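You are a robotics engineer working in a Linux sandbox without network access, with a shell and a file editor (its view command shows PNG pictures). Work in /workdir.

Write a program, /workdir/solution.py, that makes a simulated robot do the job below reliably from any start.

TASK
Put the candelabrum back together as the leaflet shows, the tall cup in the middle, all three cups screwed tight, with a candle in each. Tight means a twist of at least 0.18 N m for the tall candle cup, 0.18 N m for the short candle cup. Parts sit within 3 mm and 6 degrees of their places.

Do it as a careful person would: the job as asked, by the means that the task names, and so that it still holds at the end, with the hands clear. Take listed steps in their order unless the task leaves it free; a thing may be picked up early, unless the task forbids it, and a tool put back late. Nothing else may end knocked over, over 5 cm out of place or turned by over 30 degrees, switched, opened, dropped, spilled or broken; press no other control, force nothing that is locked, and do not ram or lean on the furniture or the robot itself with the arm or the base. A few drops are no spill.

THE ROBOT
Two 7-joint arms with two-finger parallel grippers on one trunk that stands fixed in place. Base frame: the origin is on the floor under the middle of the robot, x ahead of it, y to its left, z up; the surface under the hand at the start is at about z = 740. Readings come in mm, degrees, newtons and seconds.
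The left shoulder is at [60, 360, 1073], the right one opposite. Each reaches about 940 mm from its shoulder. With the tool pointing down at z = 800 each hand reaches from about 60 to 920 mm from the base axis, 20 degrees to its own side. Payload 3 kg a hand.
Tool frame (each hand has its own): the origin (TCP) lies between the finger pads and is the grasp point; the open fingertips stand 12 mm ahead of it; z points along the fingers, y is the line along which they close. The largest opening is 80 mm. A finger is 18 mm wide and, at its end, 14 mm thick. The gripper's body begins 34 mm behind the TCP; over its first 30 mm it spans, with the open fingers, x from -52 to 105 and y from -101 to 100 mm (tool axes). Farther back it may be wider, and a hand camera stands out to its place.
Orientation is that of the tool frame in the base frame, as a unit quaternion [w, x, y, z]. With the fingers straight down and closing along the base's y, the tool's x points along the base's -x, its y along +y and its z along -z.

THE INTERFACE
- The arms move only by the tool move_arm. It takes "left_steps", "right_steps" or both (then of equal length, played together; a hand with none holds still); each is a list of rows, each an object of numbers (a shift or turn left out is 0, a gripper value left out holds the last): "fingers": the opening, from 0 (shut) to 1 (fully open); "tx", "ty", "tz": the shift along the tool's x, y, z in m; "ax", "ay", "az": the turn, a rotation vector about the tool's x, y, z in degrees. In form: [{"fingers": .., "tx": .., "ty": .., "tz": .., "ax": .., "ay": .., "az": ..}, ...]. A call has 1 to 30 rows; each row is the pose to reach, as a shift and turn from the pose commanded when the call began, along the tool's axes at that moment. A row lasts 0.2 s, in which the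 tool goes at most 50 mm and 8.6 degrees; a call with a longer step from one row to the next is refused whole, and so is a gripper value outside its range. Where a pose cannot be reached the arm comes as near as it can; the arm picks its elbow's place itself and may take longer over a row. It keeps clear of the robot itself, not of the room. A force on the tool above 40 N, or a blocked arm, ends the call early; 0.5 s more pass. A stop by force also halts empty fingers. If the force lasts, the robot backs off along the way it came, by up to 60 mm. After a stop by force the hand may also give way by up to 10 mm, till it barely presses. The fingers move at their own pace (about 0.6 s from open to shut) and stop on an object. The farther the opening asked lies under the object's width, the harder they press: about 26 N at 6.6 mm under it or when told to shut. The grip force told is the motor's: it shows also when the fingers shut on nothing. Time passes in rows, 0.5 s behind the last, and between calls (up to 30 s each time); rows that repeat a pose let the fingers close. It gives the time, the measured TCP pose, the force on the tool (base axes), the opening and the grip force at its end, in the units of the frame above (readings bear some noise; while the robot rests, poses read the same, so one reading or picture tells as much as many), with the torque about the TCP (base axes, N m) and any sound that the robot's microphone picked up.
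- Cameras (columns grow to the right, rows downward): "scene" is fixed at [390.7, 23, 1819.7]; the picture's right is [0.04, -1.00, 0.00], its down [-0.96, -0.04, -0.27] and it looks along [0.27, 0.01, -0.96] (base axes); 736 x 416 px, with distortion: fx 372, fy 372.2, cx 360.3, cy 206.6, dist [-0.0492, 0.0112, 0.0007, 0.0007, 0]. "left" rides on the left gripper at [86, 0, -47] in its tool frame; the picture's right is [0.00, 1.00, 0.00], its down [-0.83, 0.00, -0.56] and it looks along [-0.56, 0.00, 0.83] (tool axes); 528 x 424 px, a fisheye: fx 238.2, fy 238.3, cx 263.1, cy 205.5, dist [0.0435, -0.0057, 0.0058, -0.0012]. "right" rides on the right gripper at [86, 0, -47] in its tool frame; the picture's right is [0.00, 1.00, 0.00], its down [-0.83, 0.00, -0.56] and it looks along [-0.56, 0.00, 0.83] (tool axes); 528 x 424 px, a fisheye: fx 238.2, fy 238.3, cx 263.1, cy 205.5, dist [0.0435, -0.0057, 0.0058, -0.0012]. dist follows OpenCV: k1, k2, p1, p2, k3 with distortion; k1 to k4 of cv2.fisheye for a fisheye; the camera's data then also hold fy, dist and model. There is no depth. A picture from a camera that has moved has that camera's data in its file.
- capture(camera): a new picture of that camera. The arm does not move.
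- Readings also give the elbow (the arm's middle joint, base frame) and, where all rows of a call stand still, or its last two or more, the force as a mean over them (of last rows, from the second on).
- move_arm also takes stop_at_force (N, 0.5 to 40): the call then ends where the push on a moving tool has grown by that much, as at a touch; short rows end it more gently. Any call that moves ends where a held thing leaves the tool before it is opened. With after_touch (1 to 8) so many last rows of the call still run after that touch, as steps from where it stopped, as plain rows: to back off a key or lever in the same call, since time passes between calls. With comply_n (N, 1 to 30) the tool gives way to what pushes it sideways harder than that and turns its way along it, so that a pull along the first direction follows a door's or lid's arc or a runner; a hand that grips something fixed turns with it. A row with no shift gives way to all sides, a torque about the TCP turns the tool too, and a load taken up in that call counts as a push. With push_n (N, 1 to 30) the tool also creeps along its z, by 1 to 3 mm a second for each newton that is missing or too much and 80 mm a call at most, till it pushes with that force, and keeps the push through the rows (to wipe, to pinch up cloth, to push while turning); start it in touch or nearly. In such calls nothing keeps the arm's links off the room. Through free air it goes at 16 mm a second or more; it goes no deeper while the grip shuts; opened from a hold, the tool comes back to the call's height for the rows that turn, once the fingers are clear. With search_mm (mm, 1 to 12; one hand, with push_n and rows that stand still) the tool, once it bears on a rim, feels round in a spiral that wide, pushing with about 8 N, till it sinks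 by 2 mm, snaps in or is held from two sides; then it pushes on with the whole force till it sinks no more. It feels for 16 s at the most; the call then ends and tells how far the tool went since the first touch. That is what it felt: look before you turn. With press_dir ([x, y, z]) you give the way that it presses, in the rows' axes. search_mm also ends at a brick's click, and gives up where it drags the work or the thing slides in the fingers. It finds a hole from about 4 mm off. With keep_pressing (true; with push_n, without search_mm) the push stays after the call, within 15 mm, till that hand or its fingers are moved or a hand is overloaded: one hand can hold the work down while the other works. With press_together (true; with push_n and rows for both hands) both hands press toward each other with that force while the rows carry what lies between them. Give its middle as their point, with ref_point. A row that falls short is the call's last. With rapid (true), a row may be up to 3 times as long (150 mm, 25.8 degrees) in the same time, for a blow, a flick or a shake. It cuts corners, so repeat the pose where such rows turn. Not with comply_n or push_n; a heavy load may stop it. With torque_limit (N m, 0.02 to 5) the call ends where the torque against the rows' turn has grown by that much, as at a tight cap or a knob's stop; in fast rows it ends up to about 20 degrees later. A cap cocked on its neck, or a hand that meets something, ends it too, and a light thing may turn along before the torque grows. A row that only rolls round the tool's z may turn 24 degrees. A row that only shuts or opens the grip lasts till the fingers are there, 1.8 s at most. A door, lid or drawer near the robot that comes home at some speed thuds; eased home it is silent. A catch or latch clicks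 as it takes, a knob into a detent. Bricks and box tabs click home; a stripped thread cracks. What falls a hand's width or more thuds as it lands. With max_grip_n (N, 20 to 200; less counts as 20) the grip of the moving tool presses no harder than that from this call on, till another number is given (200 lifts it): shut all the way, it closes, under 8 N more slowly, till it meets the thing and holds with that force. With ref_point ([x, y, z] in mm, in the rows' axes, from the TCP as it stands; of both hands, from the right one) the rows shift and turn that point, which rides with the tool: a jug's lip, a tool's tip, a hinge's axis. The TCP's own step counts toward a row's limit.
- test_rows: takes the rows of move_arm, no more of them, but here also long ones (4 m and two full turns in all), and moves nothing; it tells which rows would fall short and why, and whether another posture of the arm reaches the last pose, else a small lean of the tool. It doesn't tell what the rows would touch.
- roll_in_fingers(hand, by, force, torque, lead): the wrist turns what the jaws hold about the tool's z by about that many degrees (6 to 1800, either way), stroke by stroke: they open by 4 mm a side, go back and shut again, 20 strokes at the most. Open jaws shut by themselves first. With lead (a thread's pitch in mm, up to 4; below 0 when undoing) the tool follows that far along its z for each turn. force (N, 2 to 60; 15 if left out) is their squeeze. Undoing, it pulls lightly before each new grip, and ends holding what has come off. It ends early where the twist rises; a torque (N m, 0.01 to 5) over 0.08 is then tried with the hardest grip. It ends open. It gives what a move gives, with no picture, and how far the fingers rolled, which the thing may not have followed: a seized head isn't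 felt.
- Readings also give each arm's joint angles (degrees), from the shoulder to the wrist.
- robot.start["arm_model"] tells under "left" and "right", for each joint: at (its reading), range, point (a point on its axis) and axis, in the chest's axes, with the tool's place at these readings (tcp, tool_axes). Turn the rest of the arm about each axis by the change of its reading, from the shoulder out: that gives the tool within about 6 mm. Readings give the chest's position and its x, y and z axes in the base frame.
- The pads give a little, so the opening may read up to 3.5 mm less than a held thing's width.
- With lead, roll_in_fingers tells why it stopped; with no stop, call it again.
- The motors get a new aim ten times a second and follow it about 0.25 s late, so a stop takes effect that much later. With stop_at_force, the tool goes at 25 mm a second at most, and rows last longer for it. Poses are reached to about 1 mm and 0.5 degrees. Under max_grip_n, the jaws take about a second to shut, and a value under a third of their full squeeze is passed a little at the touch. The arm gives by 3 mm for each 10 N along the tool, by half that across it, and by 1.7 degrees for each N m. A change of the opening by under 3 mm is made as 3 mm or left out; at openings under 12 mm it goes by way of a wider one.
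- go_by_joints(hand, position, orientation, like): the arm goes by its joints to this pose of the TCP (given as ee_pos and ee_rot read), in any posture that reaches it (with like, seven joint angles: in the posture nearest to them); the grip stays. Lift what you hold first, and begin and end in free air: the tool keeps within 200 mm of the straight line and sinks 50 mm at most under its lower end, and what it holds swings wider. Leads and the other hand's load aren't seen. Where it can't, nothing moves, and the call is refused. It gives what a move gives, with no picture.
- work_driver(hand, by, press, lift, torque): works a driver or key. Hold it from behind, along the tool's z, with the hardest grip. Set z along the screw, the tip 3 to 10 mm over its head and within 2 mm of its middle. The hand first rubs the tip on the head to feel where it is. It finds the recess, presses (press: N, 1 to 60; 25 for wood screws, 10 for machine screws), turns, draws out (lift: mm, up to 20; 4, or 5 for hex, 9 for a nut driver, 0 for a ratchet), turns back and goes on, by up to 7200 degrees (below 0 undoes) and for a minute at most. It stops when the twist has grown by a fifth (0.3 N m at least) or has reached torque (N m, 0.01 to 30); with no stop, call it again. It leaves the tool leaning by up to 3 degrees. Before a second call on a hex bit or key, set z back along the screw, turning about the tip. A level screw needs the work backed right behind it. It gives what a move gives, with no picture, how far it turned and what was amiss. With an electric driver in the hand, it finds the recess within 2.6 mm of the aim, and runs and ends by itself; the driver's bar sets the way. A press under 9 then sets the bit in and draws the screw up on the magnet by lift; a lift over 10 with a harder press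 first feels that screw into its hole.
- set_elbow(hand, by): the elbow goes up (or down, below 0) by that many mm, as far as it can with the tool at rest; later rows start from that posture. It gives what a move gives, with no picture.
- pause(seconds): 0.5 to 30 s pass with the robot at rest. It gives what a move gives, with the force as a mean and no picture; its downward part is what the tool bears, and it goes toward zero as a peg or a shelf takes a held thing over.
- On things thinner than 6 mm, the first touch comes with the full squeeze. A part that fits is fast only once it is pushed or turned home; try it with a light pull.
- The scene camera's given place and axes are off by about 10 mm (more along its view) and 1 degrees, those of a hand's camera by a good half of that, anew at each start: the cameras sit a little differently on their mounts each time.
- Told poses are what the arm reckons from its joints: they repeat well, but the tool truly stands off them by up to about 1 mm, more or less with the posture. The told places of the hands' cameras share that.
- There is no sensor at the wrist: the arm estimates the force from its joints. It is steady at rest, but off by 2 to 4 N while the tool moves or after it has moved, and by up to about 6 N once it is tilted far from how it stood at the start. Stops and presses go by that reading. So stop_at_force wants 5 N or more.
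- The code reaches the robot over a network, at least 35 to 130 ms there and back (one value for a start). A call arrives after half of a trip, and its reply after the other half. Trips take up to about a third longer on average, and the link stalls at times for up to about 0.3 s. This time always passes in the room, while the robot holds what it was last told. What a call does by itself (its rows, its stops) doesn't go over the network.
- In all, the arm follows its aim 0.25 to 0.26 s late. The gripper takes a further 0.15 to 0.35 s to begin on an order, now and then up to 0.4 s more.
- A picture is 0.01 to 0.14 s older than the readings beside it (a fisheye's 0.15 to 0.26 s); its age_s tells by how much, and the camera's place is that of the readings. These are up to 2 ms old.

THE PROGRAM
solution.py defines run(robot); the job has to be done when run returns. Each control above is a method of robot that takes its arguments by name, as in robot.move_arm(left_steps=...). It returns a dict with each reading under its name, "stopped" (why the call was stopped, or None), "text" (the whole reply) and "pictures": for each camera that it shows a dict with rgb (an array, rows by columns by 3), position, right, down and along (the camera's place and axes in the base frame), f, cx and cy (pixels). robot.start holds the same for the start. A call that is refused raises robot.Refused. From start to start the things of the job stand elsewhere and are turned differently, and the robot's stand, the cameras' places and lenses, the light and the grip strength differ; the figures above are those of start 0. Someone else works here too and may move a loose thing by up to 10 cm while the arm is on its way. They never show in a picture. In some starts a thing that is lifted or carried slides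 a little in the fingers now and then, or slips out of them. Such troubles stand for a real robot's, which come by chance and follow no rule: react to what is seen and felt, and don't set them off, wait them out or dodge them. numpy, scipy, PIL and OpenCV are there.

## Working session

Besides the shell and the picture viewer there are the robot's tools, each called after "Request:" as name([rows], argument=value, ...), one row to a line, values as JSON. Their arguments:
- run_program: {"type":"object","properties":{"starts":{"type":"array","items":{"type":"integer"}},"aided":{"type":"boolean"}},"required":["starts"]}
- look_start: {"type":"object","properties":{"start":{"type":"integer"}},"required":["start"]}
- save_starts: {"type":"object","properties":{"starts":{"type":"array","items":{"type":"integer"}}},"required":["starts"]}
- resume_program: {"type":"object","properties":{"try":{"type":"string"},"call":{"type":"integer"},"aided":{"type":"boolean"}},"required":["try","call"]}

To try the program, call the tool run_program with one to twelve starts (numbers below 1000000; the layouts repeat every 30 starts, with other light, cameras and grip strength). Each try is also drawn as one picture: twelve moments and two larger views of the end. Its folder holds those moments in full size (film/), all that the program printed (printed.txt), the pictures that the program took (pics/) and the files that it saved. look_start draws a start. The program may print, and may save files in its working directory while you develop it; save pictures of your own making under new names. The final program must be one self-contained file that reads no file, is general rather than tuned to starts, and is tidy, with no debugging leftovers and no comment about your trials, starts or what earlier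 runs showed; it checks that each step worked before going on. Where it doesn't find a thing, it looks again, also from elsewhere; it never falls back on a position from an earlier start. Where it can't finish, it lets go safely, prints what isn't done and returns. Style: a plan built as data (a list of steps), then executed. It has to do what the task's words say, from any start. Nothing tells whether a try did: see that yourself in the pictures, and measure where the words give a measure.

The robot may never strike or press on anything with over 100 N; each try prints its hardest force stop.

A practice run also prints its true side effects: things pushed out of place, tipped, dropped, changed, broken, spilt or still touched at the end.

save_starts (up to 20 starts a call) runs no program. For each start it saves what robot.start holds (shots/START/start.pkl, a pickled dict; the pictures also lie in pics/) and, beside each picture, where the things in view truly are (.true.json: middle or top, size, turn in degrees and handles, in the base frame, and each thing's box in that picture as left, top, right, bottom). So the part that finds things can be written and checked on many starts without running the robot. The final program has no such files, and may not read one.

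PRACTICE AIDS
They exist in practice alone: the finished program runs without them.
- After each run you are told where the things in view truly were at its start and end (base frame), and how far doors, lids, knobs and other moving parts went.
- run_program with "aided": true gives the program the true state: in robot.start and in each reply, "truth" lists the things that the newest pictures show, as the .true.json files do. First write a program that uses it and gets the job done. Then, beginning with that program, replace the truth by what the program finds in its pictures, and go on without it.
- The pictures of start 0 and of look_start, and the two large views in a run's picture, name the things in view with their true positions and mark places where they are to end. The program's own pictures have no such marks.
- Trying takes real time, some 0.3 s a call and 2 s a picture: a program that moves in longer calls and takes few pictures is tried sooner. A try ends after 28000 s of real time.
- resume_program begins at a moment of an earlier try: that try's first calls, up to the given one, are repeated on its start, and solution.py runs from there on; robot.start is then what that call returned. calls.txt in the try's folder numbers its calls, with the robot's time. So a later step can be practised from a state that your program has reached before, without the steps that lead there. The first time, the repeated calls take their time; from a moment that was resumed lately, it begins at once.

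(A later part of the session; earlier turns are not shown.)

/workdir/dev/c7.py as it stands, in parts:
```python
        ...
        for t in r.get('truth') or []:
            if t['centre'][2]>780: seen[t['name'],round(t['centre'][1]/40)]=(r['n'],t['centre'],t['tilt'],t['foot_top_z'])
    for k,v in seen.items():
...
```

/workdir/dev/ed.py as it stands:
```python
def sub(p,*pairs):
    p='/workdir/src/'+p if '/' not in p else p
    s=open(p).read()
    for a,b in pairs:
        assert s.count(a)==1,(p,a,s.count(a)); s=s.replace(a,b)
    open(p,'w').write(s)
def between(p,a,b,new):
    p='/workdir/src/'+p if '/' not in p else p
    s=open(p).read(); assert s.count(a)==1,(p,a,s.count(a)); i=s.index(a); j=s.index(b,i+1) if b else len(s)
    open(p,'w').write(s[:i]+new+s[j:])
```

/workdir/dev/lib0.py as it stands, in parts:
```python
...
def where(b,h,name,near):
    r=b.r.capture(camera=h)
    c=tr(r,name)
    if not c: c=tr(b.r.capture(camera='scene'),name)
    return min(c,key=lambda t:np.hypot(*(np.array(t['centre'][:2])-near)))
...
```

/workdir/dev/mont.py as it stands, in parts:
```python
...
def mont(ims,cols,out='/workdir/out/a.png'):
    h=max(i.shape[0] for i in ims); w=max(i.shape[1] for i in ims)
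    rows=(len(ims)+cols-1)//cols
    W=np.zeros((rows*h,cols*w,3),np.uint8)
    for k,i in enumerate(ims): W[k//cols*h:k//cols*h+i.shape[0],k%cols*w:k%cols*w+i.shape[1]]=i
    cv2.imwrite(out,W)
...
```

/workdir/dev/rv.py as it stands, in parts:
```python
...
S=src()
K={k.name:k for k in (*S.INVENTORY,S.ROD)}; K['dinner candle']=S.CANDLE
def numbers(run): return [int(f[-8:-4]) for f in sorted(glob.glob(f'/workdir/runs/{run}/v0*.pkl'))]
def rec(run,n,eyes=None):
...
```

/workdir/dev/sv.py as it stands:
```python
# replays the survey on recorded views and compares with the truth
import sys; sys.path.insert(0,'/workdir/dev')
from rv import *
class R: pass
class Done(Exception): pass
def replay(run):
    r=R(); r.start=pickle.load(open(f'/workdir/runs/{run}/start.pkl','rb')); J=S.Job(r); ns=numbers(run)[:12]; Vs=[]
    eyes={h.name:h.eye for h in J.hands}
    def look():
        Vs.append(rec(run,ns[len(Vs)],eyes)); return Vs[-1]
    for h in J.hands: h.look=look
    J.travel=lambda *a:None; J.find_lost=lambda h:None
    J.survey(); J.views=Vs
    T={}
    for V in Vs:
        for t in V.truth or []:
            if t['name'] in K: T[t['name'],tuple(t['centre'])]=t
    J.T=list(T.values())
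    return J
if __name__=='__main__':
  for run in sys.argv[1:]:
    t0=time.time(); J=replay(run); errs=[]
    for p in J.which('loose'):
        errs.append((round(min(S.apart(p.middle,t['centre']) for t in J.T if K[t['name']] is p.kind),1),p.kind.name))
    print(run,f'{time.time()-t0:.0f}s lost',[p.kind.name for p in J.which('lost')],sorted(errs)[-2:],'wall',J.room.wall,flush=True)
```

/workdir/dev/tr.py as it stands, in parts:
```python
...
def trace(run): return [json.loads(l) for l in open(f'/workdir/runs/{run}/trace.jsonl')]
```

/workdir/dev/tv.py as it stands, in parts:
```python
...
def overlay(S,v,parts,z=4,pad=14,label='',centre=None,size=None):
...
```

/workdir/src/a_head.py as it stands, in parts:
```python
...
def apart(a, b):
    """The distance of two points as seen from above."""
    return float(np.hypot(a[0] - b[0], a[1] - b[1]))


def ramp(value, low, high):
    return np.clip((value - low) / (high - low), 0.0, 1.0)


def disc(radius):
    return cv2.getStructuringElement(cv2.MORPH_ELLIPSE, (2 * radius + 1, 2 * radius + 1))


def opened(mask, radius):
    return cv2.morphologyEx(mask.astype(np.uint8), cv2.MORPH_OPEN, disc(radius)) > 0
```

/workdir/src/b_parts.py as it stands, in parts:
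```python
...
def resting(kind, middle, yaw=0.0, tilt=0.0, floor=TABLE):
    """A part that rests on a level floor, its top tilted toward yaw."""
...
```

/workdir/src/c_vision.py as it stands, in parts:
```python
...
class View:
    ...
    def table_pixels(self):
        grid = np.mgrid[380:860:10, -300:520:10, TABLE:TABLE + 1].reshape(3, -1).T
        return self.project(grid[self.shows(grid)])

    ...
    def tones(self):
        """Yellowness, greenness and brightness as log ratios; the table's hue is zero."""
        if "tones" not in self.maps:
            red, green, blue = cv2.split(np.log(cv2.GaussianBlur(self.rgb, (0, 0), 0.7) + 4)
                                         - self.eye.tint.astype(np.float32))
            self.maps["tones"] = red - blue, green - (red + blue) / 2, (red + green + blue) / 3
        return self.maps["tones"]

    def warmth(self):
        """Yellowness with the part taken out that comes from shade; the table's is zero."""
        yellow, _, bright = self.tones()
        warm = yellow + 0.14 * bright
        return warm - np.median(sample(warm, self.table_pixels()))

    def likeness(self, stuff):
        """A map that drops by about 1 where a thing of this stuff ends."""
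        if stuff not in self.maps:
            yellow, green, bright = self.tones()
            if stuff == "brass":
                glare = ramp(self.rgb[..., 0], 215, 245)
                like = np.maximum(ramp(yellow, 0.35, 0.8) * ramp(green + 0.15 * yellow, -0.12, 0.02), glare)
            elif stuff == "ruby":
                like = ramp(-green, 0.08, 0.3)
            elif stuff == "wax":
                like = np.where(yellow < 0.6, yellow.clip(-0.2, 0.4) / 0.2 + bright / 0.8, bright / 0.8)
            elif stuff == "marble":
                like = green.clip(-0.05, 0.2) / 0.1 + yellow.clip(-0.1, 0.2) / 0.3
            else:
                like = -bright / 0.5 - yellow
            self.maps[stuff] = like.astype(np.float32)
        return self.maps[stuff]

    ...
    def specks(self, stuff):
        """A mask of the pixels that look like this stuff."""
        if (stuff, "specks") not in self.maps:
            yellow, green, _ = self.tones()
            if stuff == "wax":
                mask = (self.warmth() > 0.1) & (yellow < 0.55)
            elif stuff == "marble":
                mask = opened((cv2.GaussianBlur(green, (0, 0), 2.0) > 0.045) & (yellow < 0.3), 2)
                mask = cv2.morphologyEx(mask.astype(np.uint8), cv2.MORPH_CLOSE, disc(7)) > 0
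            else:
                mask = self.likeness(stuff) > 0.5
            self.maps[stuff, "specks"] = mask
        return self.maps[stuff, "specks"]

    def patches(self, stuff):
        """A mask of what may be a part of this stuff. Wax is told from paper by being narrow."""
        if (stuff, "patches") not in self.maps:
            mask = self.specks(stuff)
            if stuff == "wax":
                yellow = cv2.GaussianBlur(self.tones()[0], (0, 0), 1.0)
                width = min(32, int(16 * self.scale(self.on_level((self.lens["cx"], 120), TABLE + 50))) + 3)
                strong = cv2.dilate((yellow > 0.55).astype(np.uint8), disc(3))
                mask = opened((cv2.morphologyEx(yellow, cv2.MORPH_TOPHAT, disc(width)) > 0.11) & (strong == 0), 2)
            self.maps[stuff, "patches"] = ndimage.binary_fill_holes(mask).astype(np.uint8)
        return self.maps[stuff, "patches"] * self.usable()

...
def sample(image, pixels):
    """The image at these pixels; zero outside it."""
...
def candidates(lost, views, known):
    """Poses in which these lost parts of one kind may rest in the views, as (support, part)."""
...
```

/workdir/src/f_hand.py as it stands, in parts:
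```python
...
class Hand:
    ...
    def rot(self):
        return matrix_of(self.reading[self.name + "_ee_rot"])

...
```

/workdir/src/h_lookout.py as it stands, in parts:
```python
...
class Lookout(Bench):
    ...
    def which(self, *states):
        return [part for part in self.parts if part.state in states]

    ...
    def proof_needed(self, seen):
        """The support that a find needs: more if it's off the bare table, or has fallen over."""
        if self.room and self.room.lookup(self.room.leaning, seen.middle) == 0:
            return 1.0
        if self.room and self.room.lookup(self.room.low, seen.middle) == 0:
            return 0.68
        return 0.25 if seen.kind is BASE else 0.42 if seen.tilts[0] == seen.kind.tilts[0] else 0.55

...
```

```bash
cd /workdir && export OMP_NUM_THREADS=1 && cat > /tmp/e.py <<'E'
import sys; sys.path.insert(0,'/workdir/dev')
from ed import *
sub('c_vision.py',('''                like = np.where(yellow < 0.6, yellow.clip(-0.2, 0.4) / 0.2 + bright / 0.8, bright / 0.8)
''','''                like = ramp(self.warmth(), 0.02, 0.2) - ramp(self.warmth(), 0.33, 0.48) + bright / 2
'''),('''                mask = (self.warmth() > 0.1) & (yellow < 0.55)
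''','''                mask = opened(np.abs(self.warmth() - 0.25) < 0.14, 1)
'''),('''                yellow = cv2.GaussianBlur(self.tones()[0], (0, 0), 1.0)
''',''),('''                strong = cv2.dilate((yellow > 0.55).astype(np.uint8), disc(3))
                mask = opened((cv2.morphologyEx(yellow, cv2.MORPH_TOPHAT, disc(width)) > 0.11) & (strong == 0), 2)
''','''                mask = opened(mask & ~opened(ndimage.binary_fill_holes(mask), width), 2)
'''),('''        yellow, _, bright = self.tones()
        warm = yellow + 0.14 * bright
        return warm - np.median(sample(warm, self.table_pixels()))
''','''        if "warmth" not in self.maps:
            yellow, _, bright = self.tones()
            warm = yellow + 0.14 * bright
            self.maps["warmth"] = warm - np.median(sample(warm, self.table_pixels()))
        return self.maps["warmth"]
'''))
E
python /tmp/e.py; cat > dev/c6.py <<'E'
import sys; sys.path.insert(0,'/workdir/dev')
from sv import *
for run in sys.argv[1:]:
    t0=time.time(); J=replay(run); errs=[]
    for p in J.which('loose'):
        errs.append((round(min(S.apart(p.middle,t['centre']) for t in J.T if K[t['name']] is p.kind),1),p.kind.name))
    lost=[S.replace(S.resting(S.CANDLE,(-500,0)),state='lost',tumbled=True)]
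    c=S.candidates(lost,J.views,[p for p in J.which('loose','fitted') if p.kind is not S.CANDLE])
    good={}; bad=[]
    for s,p in c:
        t=min((t for t in J.T if K[t['name']] is S.CANDLE),key=lambda t:S.apart(p.middle,t['centre']))
        if S.apart(p.middle,t['centre'])<5 and p.rot[2,2]>0.9: good[tuple(t['centre'])]=max(good.get(tuple(t['centre']),0),round(s,2))
        elif S.apart(p.middle,t['centre'])>40: bad.append((round(s,2),round(J.proof_needed(p),2)))
    print(run,f'{time.time()-t0:.0f}s lost',[p.kind.name for p in J.which('lost')],max(errs),list(good.values()),sorted(bad)[-2:],flush=True)
E
R=$(ls runs | grep '^01[378]_'); A=$(echo "$R" | awk 'NR%2'); B=$(echo "$R" | awk 'NR%2==0'); (python dev/c6.py $A > /tmp/a.txt 2>&1 & python dev/c6.py $B > /tmp/b.txt 2>&1; wait; cat /tmp/a.txt /tmp/b.txt)
```

```text
013_start0 18s lost [] (1.3, 'marble base') [0.9, 0.92, 0.88] [(0.29, 0.55), (0.42, 1.0)]
013_start5 18s lost [] (1.2, 'drip pan') [0.93, 0.9, 0.85] [(0.46, 1.0), (0.47, 1.0)]
017_start0 17s lost [] (1.1, 'marble base') [0.87, 0.89, 0.9] [(0.3, 0.55), (0.34, 1.0)]
017_start13 15s lost [] (1.1, 'spool neck') [0.86, 0.94, 0.94] [(0.27, 1.0), (0.29, 1.0)]
018_start14 16s lost [] (1.3, 'beaded collar') [0.95, 0.94, 0.88] [(0.45, 1.0), (0.48, 1.0)]
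018_start18 16s lost [] (1.5, 'beaded collar') [0.89, 0.78, 0.94] [(0.4, 1.0), (0.42, 1.0)]
018_start21 16s lost [] (1.7, 'drip pan') [0.94, 0.84, 0.78] [(0.27, 1.0), (0.32, 1.0)]
018_start23 18s lost [] (0.7, 'tall candle cup') [0.85, 0.86, 0.9] [(0.39, 1.0), (0.39, 1.0)]
018_start28 23s lost [] (1.2, 'drip pan') [0.92, 0.93, 0.86] [(0.46, 1.0), (0.47, 1.0)]
018_start6 30s lost [] (1.6, 'drip pan') [0.92, 0.89, 0.84] [(0.49, 1.0), (0.5, 1.0)]
013_start2 20s lost [] (1.5, 'candle') [0.95, 0.85, 0.85] [(0.53, 1.0), (0.53, 1.0)]
013_start9 18s lost [] (2.7, 'candle') [0.9, 0.81, 0.85] [(0.45, 1.0), (0.47, 1.0)]
017_start10 17s lost [] (1.3, 'short candle cup') [0.93, 0.77, 0.88] [(0.35, 1.0), (0.36, 1.0)]
017_start25 17s lost [] (1.1, 'ruby glass ball') [0.92, 0.86, 0.89] [(0.44, 1.0), (0.5, 1.0)]
018_start17 17s lost [] (1.3, 'drip pan') [0.86, 0.89, 0.83] [(0.46, 1.0), (0.48, 1.0)]
018_start19 16s lost [] (1.1, 'drip pan') [0.93, 0.95, 0.89] [(0.45, 1.0), (0.47, 1.0)]
018_start22 17s lost [] (1.6, 'bell foot') [0.88, 0.86, 0.84] [(0.4, 1.0), (0.42, 1.0)]
018_start24 19s lost [] (1.3, 'short candle cup') [0.85, 0.87, 0.84] [(0.45, 1.0), (0.46, 1.0)]bash:  4769 Killed                     python dev/c6.py $B > /tmp/b.txt 2>&1
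```

```bash
cd /workdir && export OMP_NUM_THREADS=1 && cat > dev/c6.py <<'E'
import sys; sys.path.insert(0,'/workdir/dev')
from sv import *
J=replay('018_start18'); pickle.dump(dict(J.room.__dict__),open('out/room18.pkl','wb'))
run='017_start13'; ims=[]
for r in trace(run):
    if 66<r['n']<106 and r.get('truth'): print(r['n'],r['t'],[(t['name'][:5],t['centre'],t['tilt'],t['foot_top_z']) for t in r['truth'] if t['name'] in('ruby glass ball','spool neck')])
for n in numbers(run):
    if 66<n<78 or 97<n<106:
        V=rec(run,n); t=[t for t in V.truth if t['name']==('ruby glass ball' if n<90 else 'spool neck')]
        if t: ims.append(overlay(S,V,[S.resting(K[t[0]['name']],t[0]['centre'])],z=-300,pad=25,label=str(n)))
mont(ims,5)
E
python dev/c6.py
```

```text
Traceback (most recent call last):
  File "/workdir/dev/c6.py", line 6, in <module>
    if 66<r['n']<106 and r.get('truth'): print(r['n'],r['t'],[(t['name'][:5],t['centre'],t['tilt'],t['foot_top_z']) for t in r['truth'] if t['name'] in('ruby glass ball','spool neck')])
                                                      ~^^^^^
KeyError: 't'
```

View /workdir/out/a.png

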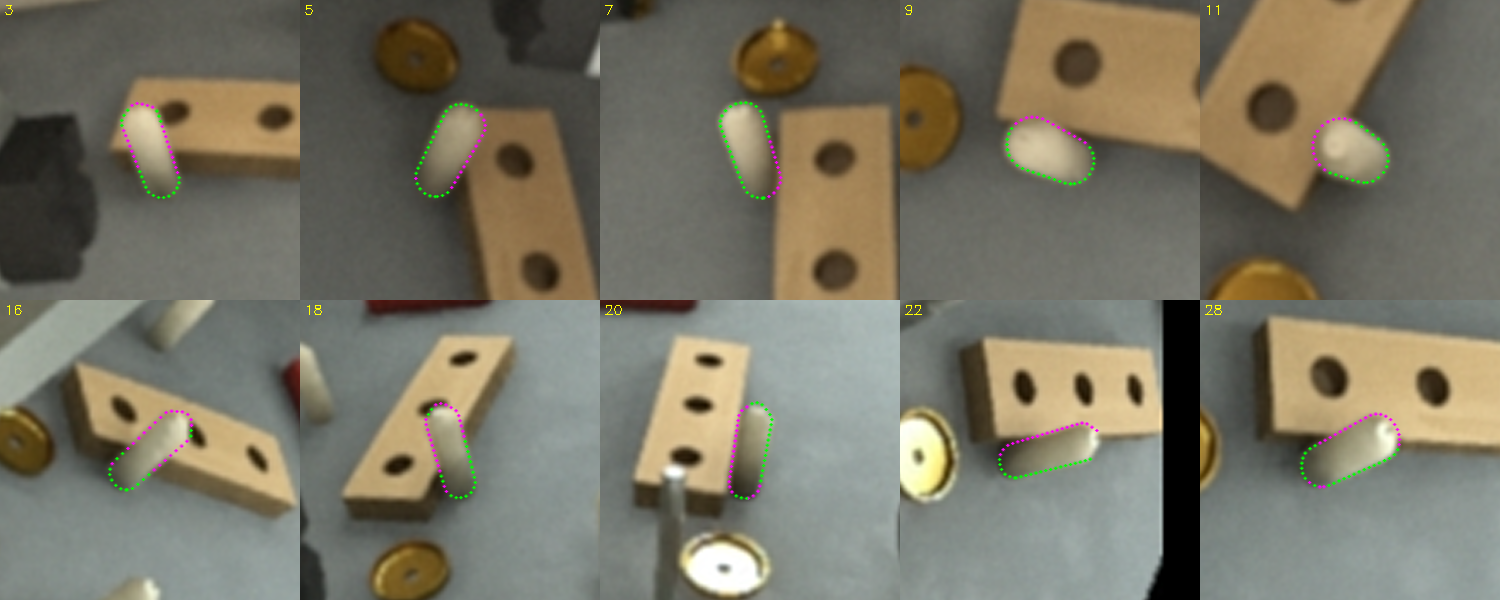

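```bash
cd /workdir && export OMP_NUM_THREADS=1 && sed -i "s/r\['t'\],//; s/^J=replay.*//" dev/c6.py && python dev/c6.py
```

```text
67 [('ruby ', [560.0, 369.0, 754.0], 0, [740.0, 768.0]), ('spool', [446.0, 241.0, 749.0], 0, [740.0, 758.0])]
68 [('ruby ', [560.0, 369.0, 754.0], 0, [740.0, 768.0]), ('spool', [446.0, 241.0, 749.0], 0, [740.0, 758.0])]
69 [('ruby ', [560.0, 369.0, 754.0], 0, [740.0, 768.0]), ('spool', [446.0, 241.0, 749.0], 0, [740.0, 758.0])]
70 [('ruby ', [561.0, 368.0, 754.0], 0, [740.0, 768.0]), ('spool', [446.0, 241.0, 749.0], 0, [740.0, 758.0])]
71 [('ruby ', [563.0, 365.0, 754.0], 0, [740.0, 768.0]), ('spool', [446.0, 241.0, 749.0], 0, [740.0, 758.0])]
72 [('ruby ', [563.0, 365.0, 754.0], 0, [740.0, 768.0]), ('spool', [446.0, 241.0, 749.0], 0, [740.0, 758.0])]
73 [('ruby ', [563.0, 365.0, 754.0], 0, [740.0, 768.0]), ('spool', [446.0, 241.0, 749.0], 0, [740.0, 758.0])]
74 [('ruby ', [563.0, 365.0, 754.0], 0, [740.0, 768.0]), ('spool', [446.0, 241.0, 749.0], 0, [740.0, 758.0])]
75 [('ruby ', [563.0, 365.0, 754.0], 0, [740.0, 768.0]), ('spool', [446.0, 241.0, 749.0], 0, [740.0, 758.0])]
76 [('ruby ', [563.0, 365.0, 754.0], 0, [740.0, 768.0]), ('spool', [446.0, 241.0, 749.0], 0, [740.0, 758.0])]
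77 [('ruby ', [563.0, 365.0, 754.0], 0, [740.0, 768.0]), ('spool', [446.0, 241.0, 749.0], 0, [740.0, 758.0])]
78 [('ruby ', [563.0, 365.0, 754.0], 0, [740.0, 768.0]), ('spool', [446.0, 241.0, 749.0], 0, [740.0, 758.0])]
79 [('ruby ', [563.0, 365.0, 754.0], 0, [740.0, 768.0]), ('spool', [446.0, 241.0, 749.0], 0, [740.0, 758.0])]
80 [('ruby ', [563.0, 365.0, 754.0], 0, [740.0, 768.0]), ('spool', [446.0, 241.0, 749.0], 0, [740.0, 758.0])]
81 [('ruby ', [563.0, 365.0, 754.0], 0, [740.0, 768.0]), ('spool', [446.0, 241.0, 749.0], 0, [740.0, 758.0])]
82 [('ruby ', [563.0, 365.0, 754.0], 0, [740.0, 768.0]), ('spool', [446.0, 241.0, 749.0], 0, [740.0, 758.0])]
83 [('ruby ', [563.0, 365.0, 754.0], 0, [740.0, 768.0]), ('spool', [446.0, 241.0, 749.0], 0, [740.0, 758.0])]
84 [('ruby ', [563.0, 365.0, 754.0], 0, [740.0, 768.0]), ('spool', [446.0, 241.0, 749.0], 0, [740.0, 758.0])]
85 [('ruby ', [563.0, 365.0, 754.0], 0, [740.0, 768.0]), ('spool', [446.0, 241.0, 749.0], 0, [740.0, 758.0])]
86 [('ruby ', [563.0, 365.0, 754.0], 0, [740.0, 768.0]), ('spool', [446.0, 241.0, 749.0], 0, [740.0, 758.0])]
87 [('ruby ', [563.0, 365.0, 754.0], 0, [740.0, 768.0]), ('spool', [446.0, 241.0, 749.0], 0, [740.0, 758.0])]
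88 [('ruby ', [563.0, 365.0, 754.0], 0, [740.0, 768.0]), ('spool', [446.0, 241.0, 749.0], 0, [740.0, 758.0])]
89 [('ruby ', [563.0, 365.0, 754.0], 0, [740.0, 768.0]), ('spool', [446.0, 241.0, 749.0], 0, [740.0, 758.0])]
90 [('ruby ', [563.0, 365.0, 754.0], 0, [740.0, 768.0]), ('spool', [446.0, 241.0, 749.0], 0, [740.0, 758.0])]
91 [('ruby ', [563.0, 365.0, 754.0], 0, [740.0, 768.0]), ('spool', [446.0, 241.0, 749.0], 0, [740.0, 758.0])]
92 [('ruby ', [563.0, 365.0, 754.0], 0, [740.0, 768.0]), ('spool', [446.0, 241.0, 749.0], 0, [740.0, 758.0])]
93 [('ruby ', [563.0, 365.0, 754.0], 0, [740.0, 768.0]), ('spool', [446.0, 241.0, 749.0], 0, [740.0, 758.0])]
94 [('ruby ', [563.0, 365.0, 754.0], 0, [740.0, 768.0]), ('spool', [446.0, 241.0, 749.0], 0, [740.0, 758.0])]
95 [('ruby ', [563.0, 365.0, 754.0], 0, [740.0, 768.0]), ('spool', [446.0, 241.0, 749.0], 0, [740.0, 758.0])]
96 [('ruby ', [563.0, 365.0, 754.0], 0, [740.0, 768.0]), ('spool', [446.0, 240.0, 749.0], 0, [740.0, 758.0])]
97 [('ruby ', [563.0, 365.0, 754.0], 0, [740.0, 768.0]), ('spool', [442.0, 249.0, 749.0], 0, [740.0, 758.0])]
98 [('ruby ', [563.0, 365.0, 754.0], 0, [740.0, 768.0]), ('spool', [442.0, 249.0, 749.0], 0, [740.0, 758.0])]
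99 [('ruby ', [563.0, 365.0, 754.0], 0, [740.0, 768.0]), ('spool', [442.0, 249.0, 749.0], 0, [740.0, 758.0])]
100 [('ruby ', [563.0, 365.0, 754.0], 0, [740.0, 768.0]), ('spool', [442.0, 249.0, 749.0], 0, [740.0, 758.0])]
101 [('ruby ', [563.0, 365.0, 754.0], 0, [740.0, 768.0]), ('spool', [442.0, 249.0, 749.0], 0, [740.0, 758.0])]
102 [('ruby ', [563.0, 365.0, 754.0], 0, [740.0, 768.0]), ('spool', [442.0, 249.0, 749.0], 0, [740.0, 758.0])]
103 [('ruby ', [563.0, 365.0, 754.0], 0, [740.0, 768.0]), ('spool', [442.0, 249.0, 749.0], 0, [740.0, 758.0])]
104 [('ruby ', [563.0, 365.0, 754.0], 0, [740.0, 768.0]), ('spool', [442.0, 249.0, 749.0], 0, [740.0, 758.0])]
105 [('ruby ', [563.0, 365.0, 754.0], 0, [740.0, 768.0]), ('spool', [442.0, 249.0, 749.0], 0, [740.0, 758.0])]
```

View /workdir/out/a.png

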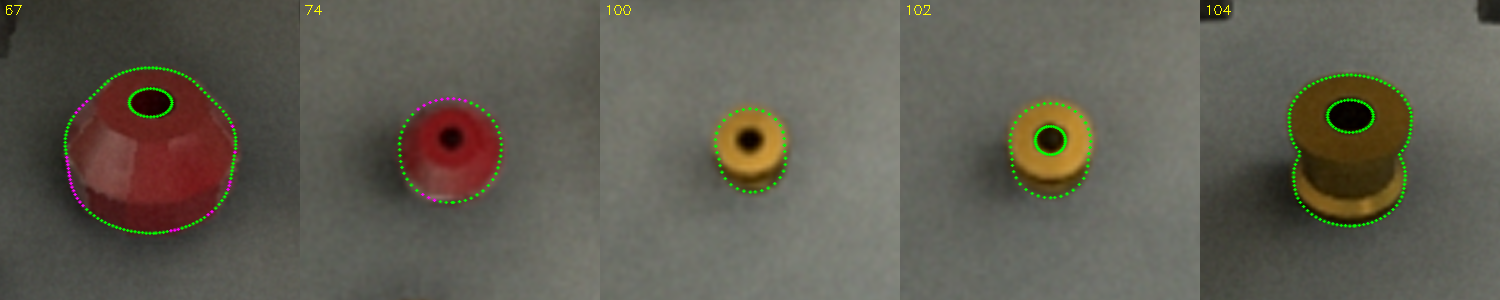

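```bash
cd /workdir; wc -l src/*.py; cat src/a_head.py src/b_parts.py
```

```text
   90 src/a_head.py
  123 src/b_parts.py
  432 src/c_vision.py
   62 src/d_room.py
  136 src/e_arm.py
  120 src/f_hand.py
  163 src/g_bench.py
  263 src/h_lookout.py
  253 src/i_worker.py
  226 src/j_plan.py
 1868 total
"""Puts the candelabrum together as its leaflet shows.

The hand cameras survey the table, calibrate themselves on what they see and find each part by
fitting its outline. A list of steps is then worked off; every grasp and path is tested against
a model of the arm and the room, and every step is checked by sight or touch.
Lengths are in mm, angles in degrees, forces in N.
"""
from contextlib import suppress
from dataclasses import dataclass, field, replace

import cv2
import numpy as np
from scipy import ndimage
from scipy.optimize import least_squares
from scipy.spatial import cKDTree
from scipy.spatial.transform import Rotation

TABLE = 740.0
UP = np.array([0.0, 0.0, 1.0])
HANDS = ("left", "right")


class Upset(Exception):
    """Something isn't as expected; the step is to be tried again."""


class NoWay(Upset):
    """The hand has no free way to where it should go."""


class Stuck(Upset):
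    """There seems to be no way to go on, with the things as they are thought to lie."""


class Dropped(Upset):
    """A part has slipped out of the fingers."""

    def __init__(self, part):
        super().__init__(f"the {part.kind.name} slipped out of the fingers")
        self.part = part


class Failed(Exception):
    """A step that can't be finished."""


# ---------------------------------------------------------------- geometry

def turn(vector):
    """The rotation matrix of a rotation vector in degrees."""
    return Rotation.from_rotvec(vector, degrees=True).as_matrix()


def turn_of(matrix):
    return Rotation.from_matrix(matrix).as_rotvec(degrees=True)


def matrix_of(quaternion):
    return Rotation.from_quat(np.roll(quaternion, -1)).as_matrix()


def heading(yaw):
    return np.array([np.cos(np.radians(yaw)), np.sin(np.radians(yaw)), 0.0])


def yaw_of(vector):
    return float(np.degrees(np.arctan2(vector[1], vector[0])))


def wrap(angle):
    return (angle + 180.0) % 360.0 - 180.0


def apart(a, b):
    """The distance of two points as seen from above."""
    return float(np.hypot(a[0] - b[0], a[1] - b[1]))


def ramp(value, low, high):
    return np.clip((value - low) / (high - low), 0.0, 1.0)


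def disc(radius):
    return cv2.getStructuringElement(cv2.MORPH_ELLIPSE, (2 * radius + 1, 2 * radius + 1))


def opened(mask, radius):
    return cv2.morphologyEx(mask.astype(np.uint8), cv2.MORPH_OPEN, disc(radius)) > 0


# ---------------------------------------------------------------- the parts

def ring(radius, centre, axis=UP, count=40):
    across = np.cross(axis, [0.0, 1.0, 0.0])
    across /= np.linalg.norm(across)
    angles = np.linspace(0, 2 * np.pi, count, endpoint=False)[:, None]
    return np.asarray(centre) + radius * (np.cos(angles) * across
                                          + np.sin(angles) * np.cross(axis, across))


def lathe(profile, x=0.0):
    """Convex slices of a turned shape with this (radius, height) profile."""
    rings = [ring(r, (x, 0.0, z)) for r, z in profile]
    return [np.vstack(pair) for pair in zip(rings, rings[1:])]


def tube(radius, path):
    """Convex slices of a bent tube along these (x, z) points."""
    points = np.array([(x, 0.0, z) for x, z in path])
    ways = np.gradient(points, axis=0)
    rings = [ring(radius, p, w / np.linalg.norm(w), 12) for p, w in zip(points, ways)]
    return [np.vstack(pair) for pair in zip(rings, rings[1:])]


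@dataclass(eq=False)
class Kind:
    """A part's shape. Its frame has the origin in the middle of its foot and z along its axis."""
    name: str
    stuff: str                  # what it looks like: brass, ruby, wax, marble or steel
    profile: tuple              # (radius, height) from the foot up
    hole: tuple = None          # (radius, height) of the opening that shows from above
    grip: float = 0.0           # how far over its foot the pads take it
    width: float = 0.0          # what the fingers then close on
    tilts: tuple = (0,)         # of its axis in the poses in which it can rest, the likeliest first
    extra: list = field(default_factory=list)

    def __post_init__(self):
        self.slices = lathe(self.profile) + self.extra
        self.points = np.vstack(self.slices)
        self.radius = max(r for r, _ in self.profile)
        self.height = self.profile[-1][1]


MIDDLE, ONE_SIDE, OTHER_SIDE = 0, 1, -1     # the posts: the rod and the cross arm's two studs
STUD_OUT = 85.0
BRANCH = ((14, 6.3), (22, 6.3), (28, 9.1), (35, 18), (42, 21), (49, 20.1), (56, 13.1), (62, 6.3),
          (67, 5.4), (74, 5.4))

BASE = Kind("marble base", "marble", ((70, 0), (70, 35)), grip=160.0, width=8.0)
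ROD = Kind("rod", "steel", ((3.9, 35), (3.9, 107), (3.9, 179)))
STUD = Kind("stud", "steel", ((3.6, 12), (3.6, 27)))
BELL = Kind("bell foot", "brass",
            ((27.7, 0), (27.7, 7.2), (20.7, 11.2), (10.9, 15.8), (11.5, 17.3), (11.5, 20)),
            hole=(4.1, 20), grip=8.5, width=54.6)
STEM = Kind("fluted stem", "brass",
            ((13.7, 0), (13.7, 3.9), (12.2, 6.5), (12.2, 33.5), (13.7, 36.1), (13.7, 40)),
            hole=(4.1, 40), grip=31.0, width=26.2, tilts=(0, 90))
BALL = Kind("ruby glass ball", "ruby", ((10.7, 0), (17.4, 9.3), (17.4, 18.7), (10.7, 28)),
            hole=(4.1, 28), grip=12.0, width=34.9, tilts=(0, 36, 90))
COLLAR = Kind("beaded collar", "brass", ((17.2, 0), (17.6, 8.1), (13.4, 10)),
              hole=(4.1, 9.2), grip=8.5, width=34.7)
ARM = Kind("cross arm", "brass", ((15, 0), (15, 12)), hole=(4.2, 12), grip=8.5, width=29.8,
           extra=[piece for side in (1, -1) for piece in
                  lathe(((13.1, 0), (13.1, 12)), side * STUD_OUT) + lathe(STUD.profile, side * STUD_OUT)
                  + tube(4.0, [(side * x, z) for x, z in BRANCH])])
SPOOL = Kind("spool neck", "brass",
             ((10.7, 0), (10.7, 2.6), (8.6, 5.5), (8.6, 12.5), (10.7, 15.4), (10.7, 18)),
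             hole=(4.0, 18), grip=11.0, width=19.7, tilts=(0, 90))
PAN = Kind("drip pan", "brass", ((23, 0), (24.3, 8.8)), hole=(4.2, 2.9), grip=8.5, width=47.2)
TALL_CUP = Kind("tall candle cup", "brass",
                ((12, 0), (12, 2.9), (8.8, 5.6), (8.8, 20.3), (13.9, 26.4), (13.9, 43.7), (15.5, 44),
                 (15.5, 45)), hole=(11.5, 45), grip=37.0, width=29.7, tilts=(84.5, 0))
SHORT_CUP = Kind("short candle cup", "brass",
                 ((11.8, 0), (11.8, 3.1), (8.6, 5.7), (8.6, 11.3), (13.7, 16.8), (13.7, 34.6),
                  (15.7, 34.9), (15.7, 36)), hole=(11.6, 36), grip=32.0, width=29.1, tilts=(0, 83))
CANDLE = Kind("candle", "wax", ((8.1, 0), (9.8, 3.7), (9.8, 58), (3.8, 66)),
              grip=49.0, width=19.4, tilts=(0, 90))

FINISHED = Kind("room for the finished candelabrum", "brass", ((110, 0), (110, 235)))

CUPS = (TALL_CUP, SHORT_CUP)
INVENTORY = {BASE: 1, BELL: 1, STEM: 1, BALL: 1, COLLAR: 1, ARM: 1, SPOOL: 1,
             PAN: 3, TALL_CUP: 1, SHORT_CUP: 2, CANDLE: 3}


@dataclass(eq=False)
class Part:
    kind: Kind
    pos: np.ndarray
    rot: np.ndarray = field(default_factory=lambda: np.eye(3))
    state: str = "loose"        # loose, lost, held or fitted
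    moves: int = 0              # how often it has come to rest anew
    tumbled: bool = False       # whether it may lie otherwise than it did

    def at(self, points):
        """Points of the part's own frame in the base frame."""
        return self.pos + np.asarray(points, float) @ self.rot.T

    @property
    def middle(self):
        return self.at((0, 0, self.kind.height / 2))

    @property
    def tilts(self):
        """The tilts in which it may be resting."""
        tilt = np.degrees(np.arccos(self.rot[2, 2].clip(-1, 1)))
        return self.kind.tilts if self.tumbled else [min(self.kind.tilts, key=lambda t: abs(t - tilt))]

    @property
    def span(self):
        """The heights of its lowest and highest points."""
        heights = self.at(self.kind.points)[:, 2]
        return heights.min(), heights.max()


def resting(kind, middle, yaw=0.0, tilt=0.0, floor=TABLE):
    """A part that rests on a level floor, its top tilted toward yaw."""
    rot = turn(yaw * UP) @ turn((0, tilt, 0))
    pos = np.array([middle[0], middle[1], 0.0]) - rot[:, 2] * kind.height / 2
    pos[2] = floor - (kind.points @ rot[2]).min()
    return Part(kind, pos, rot)
```

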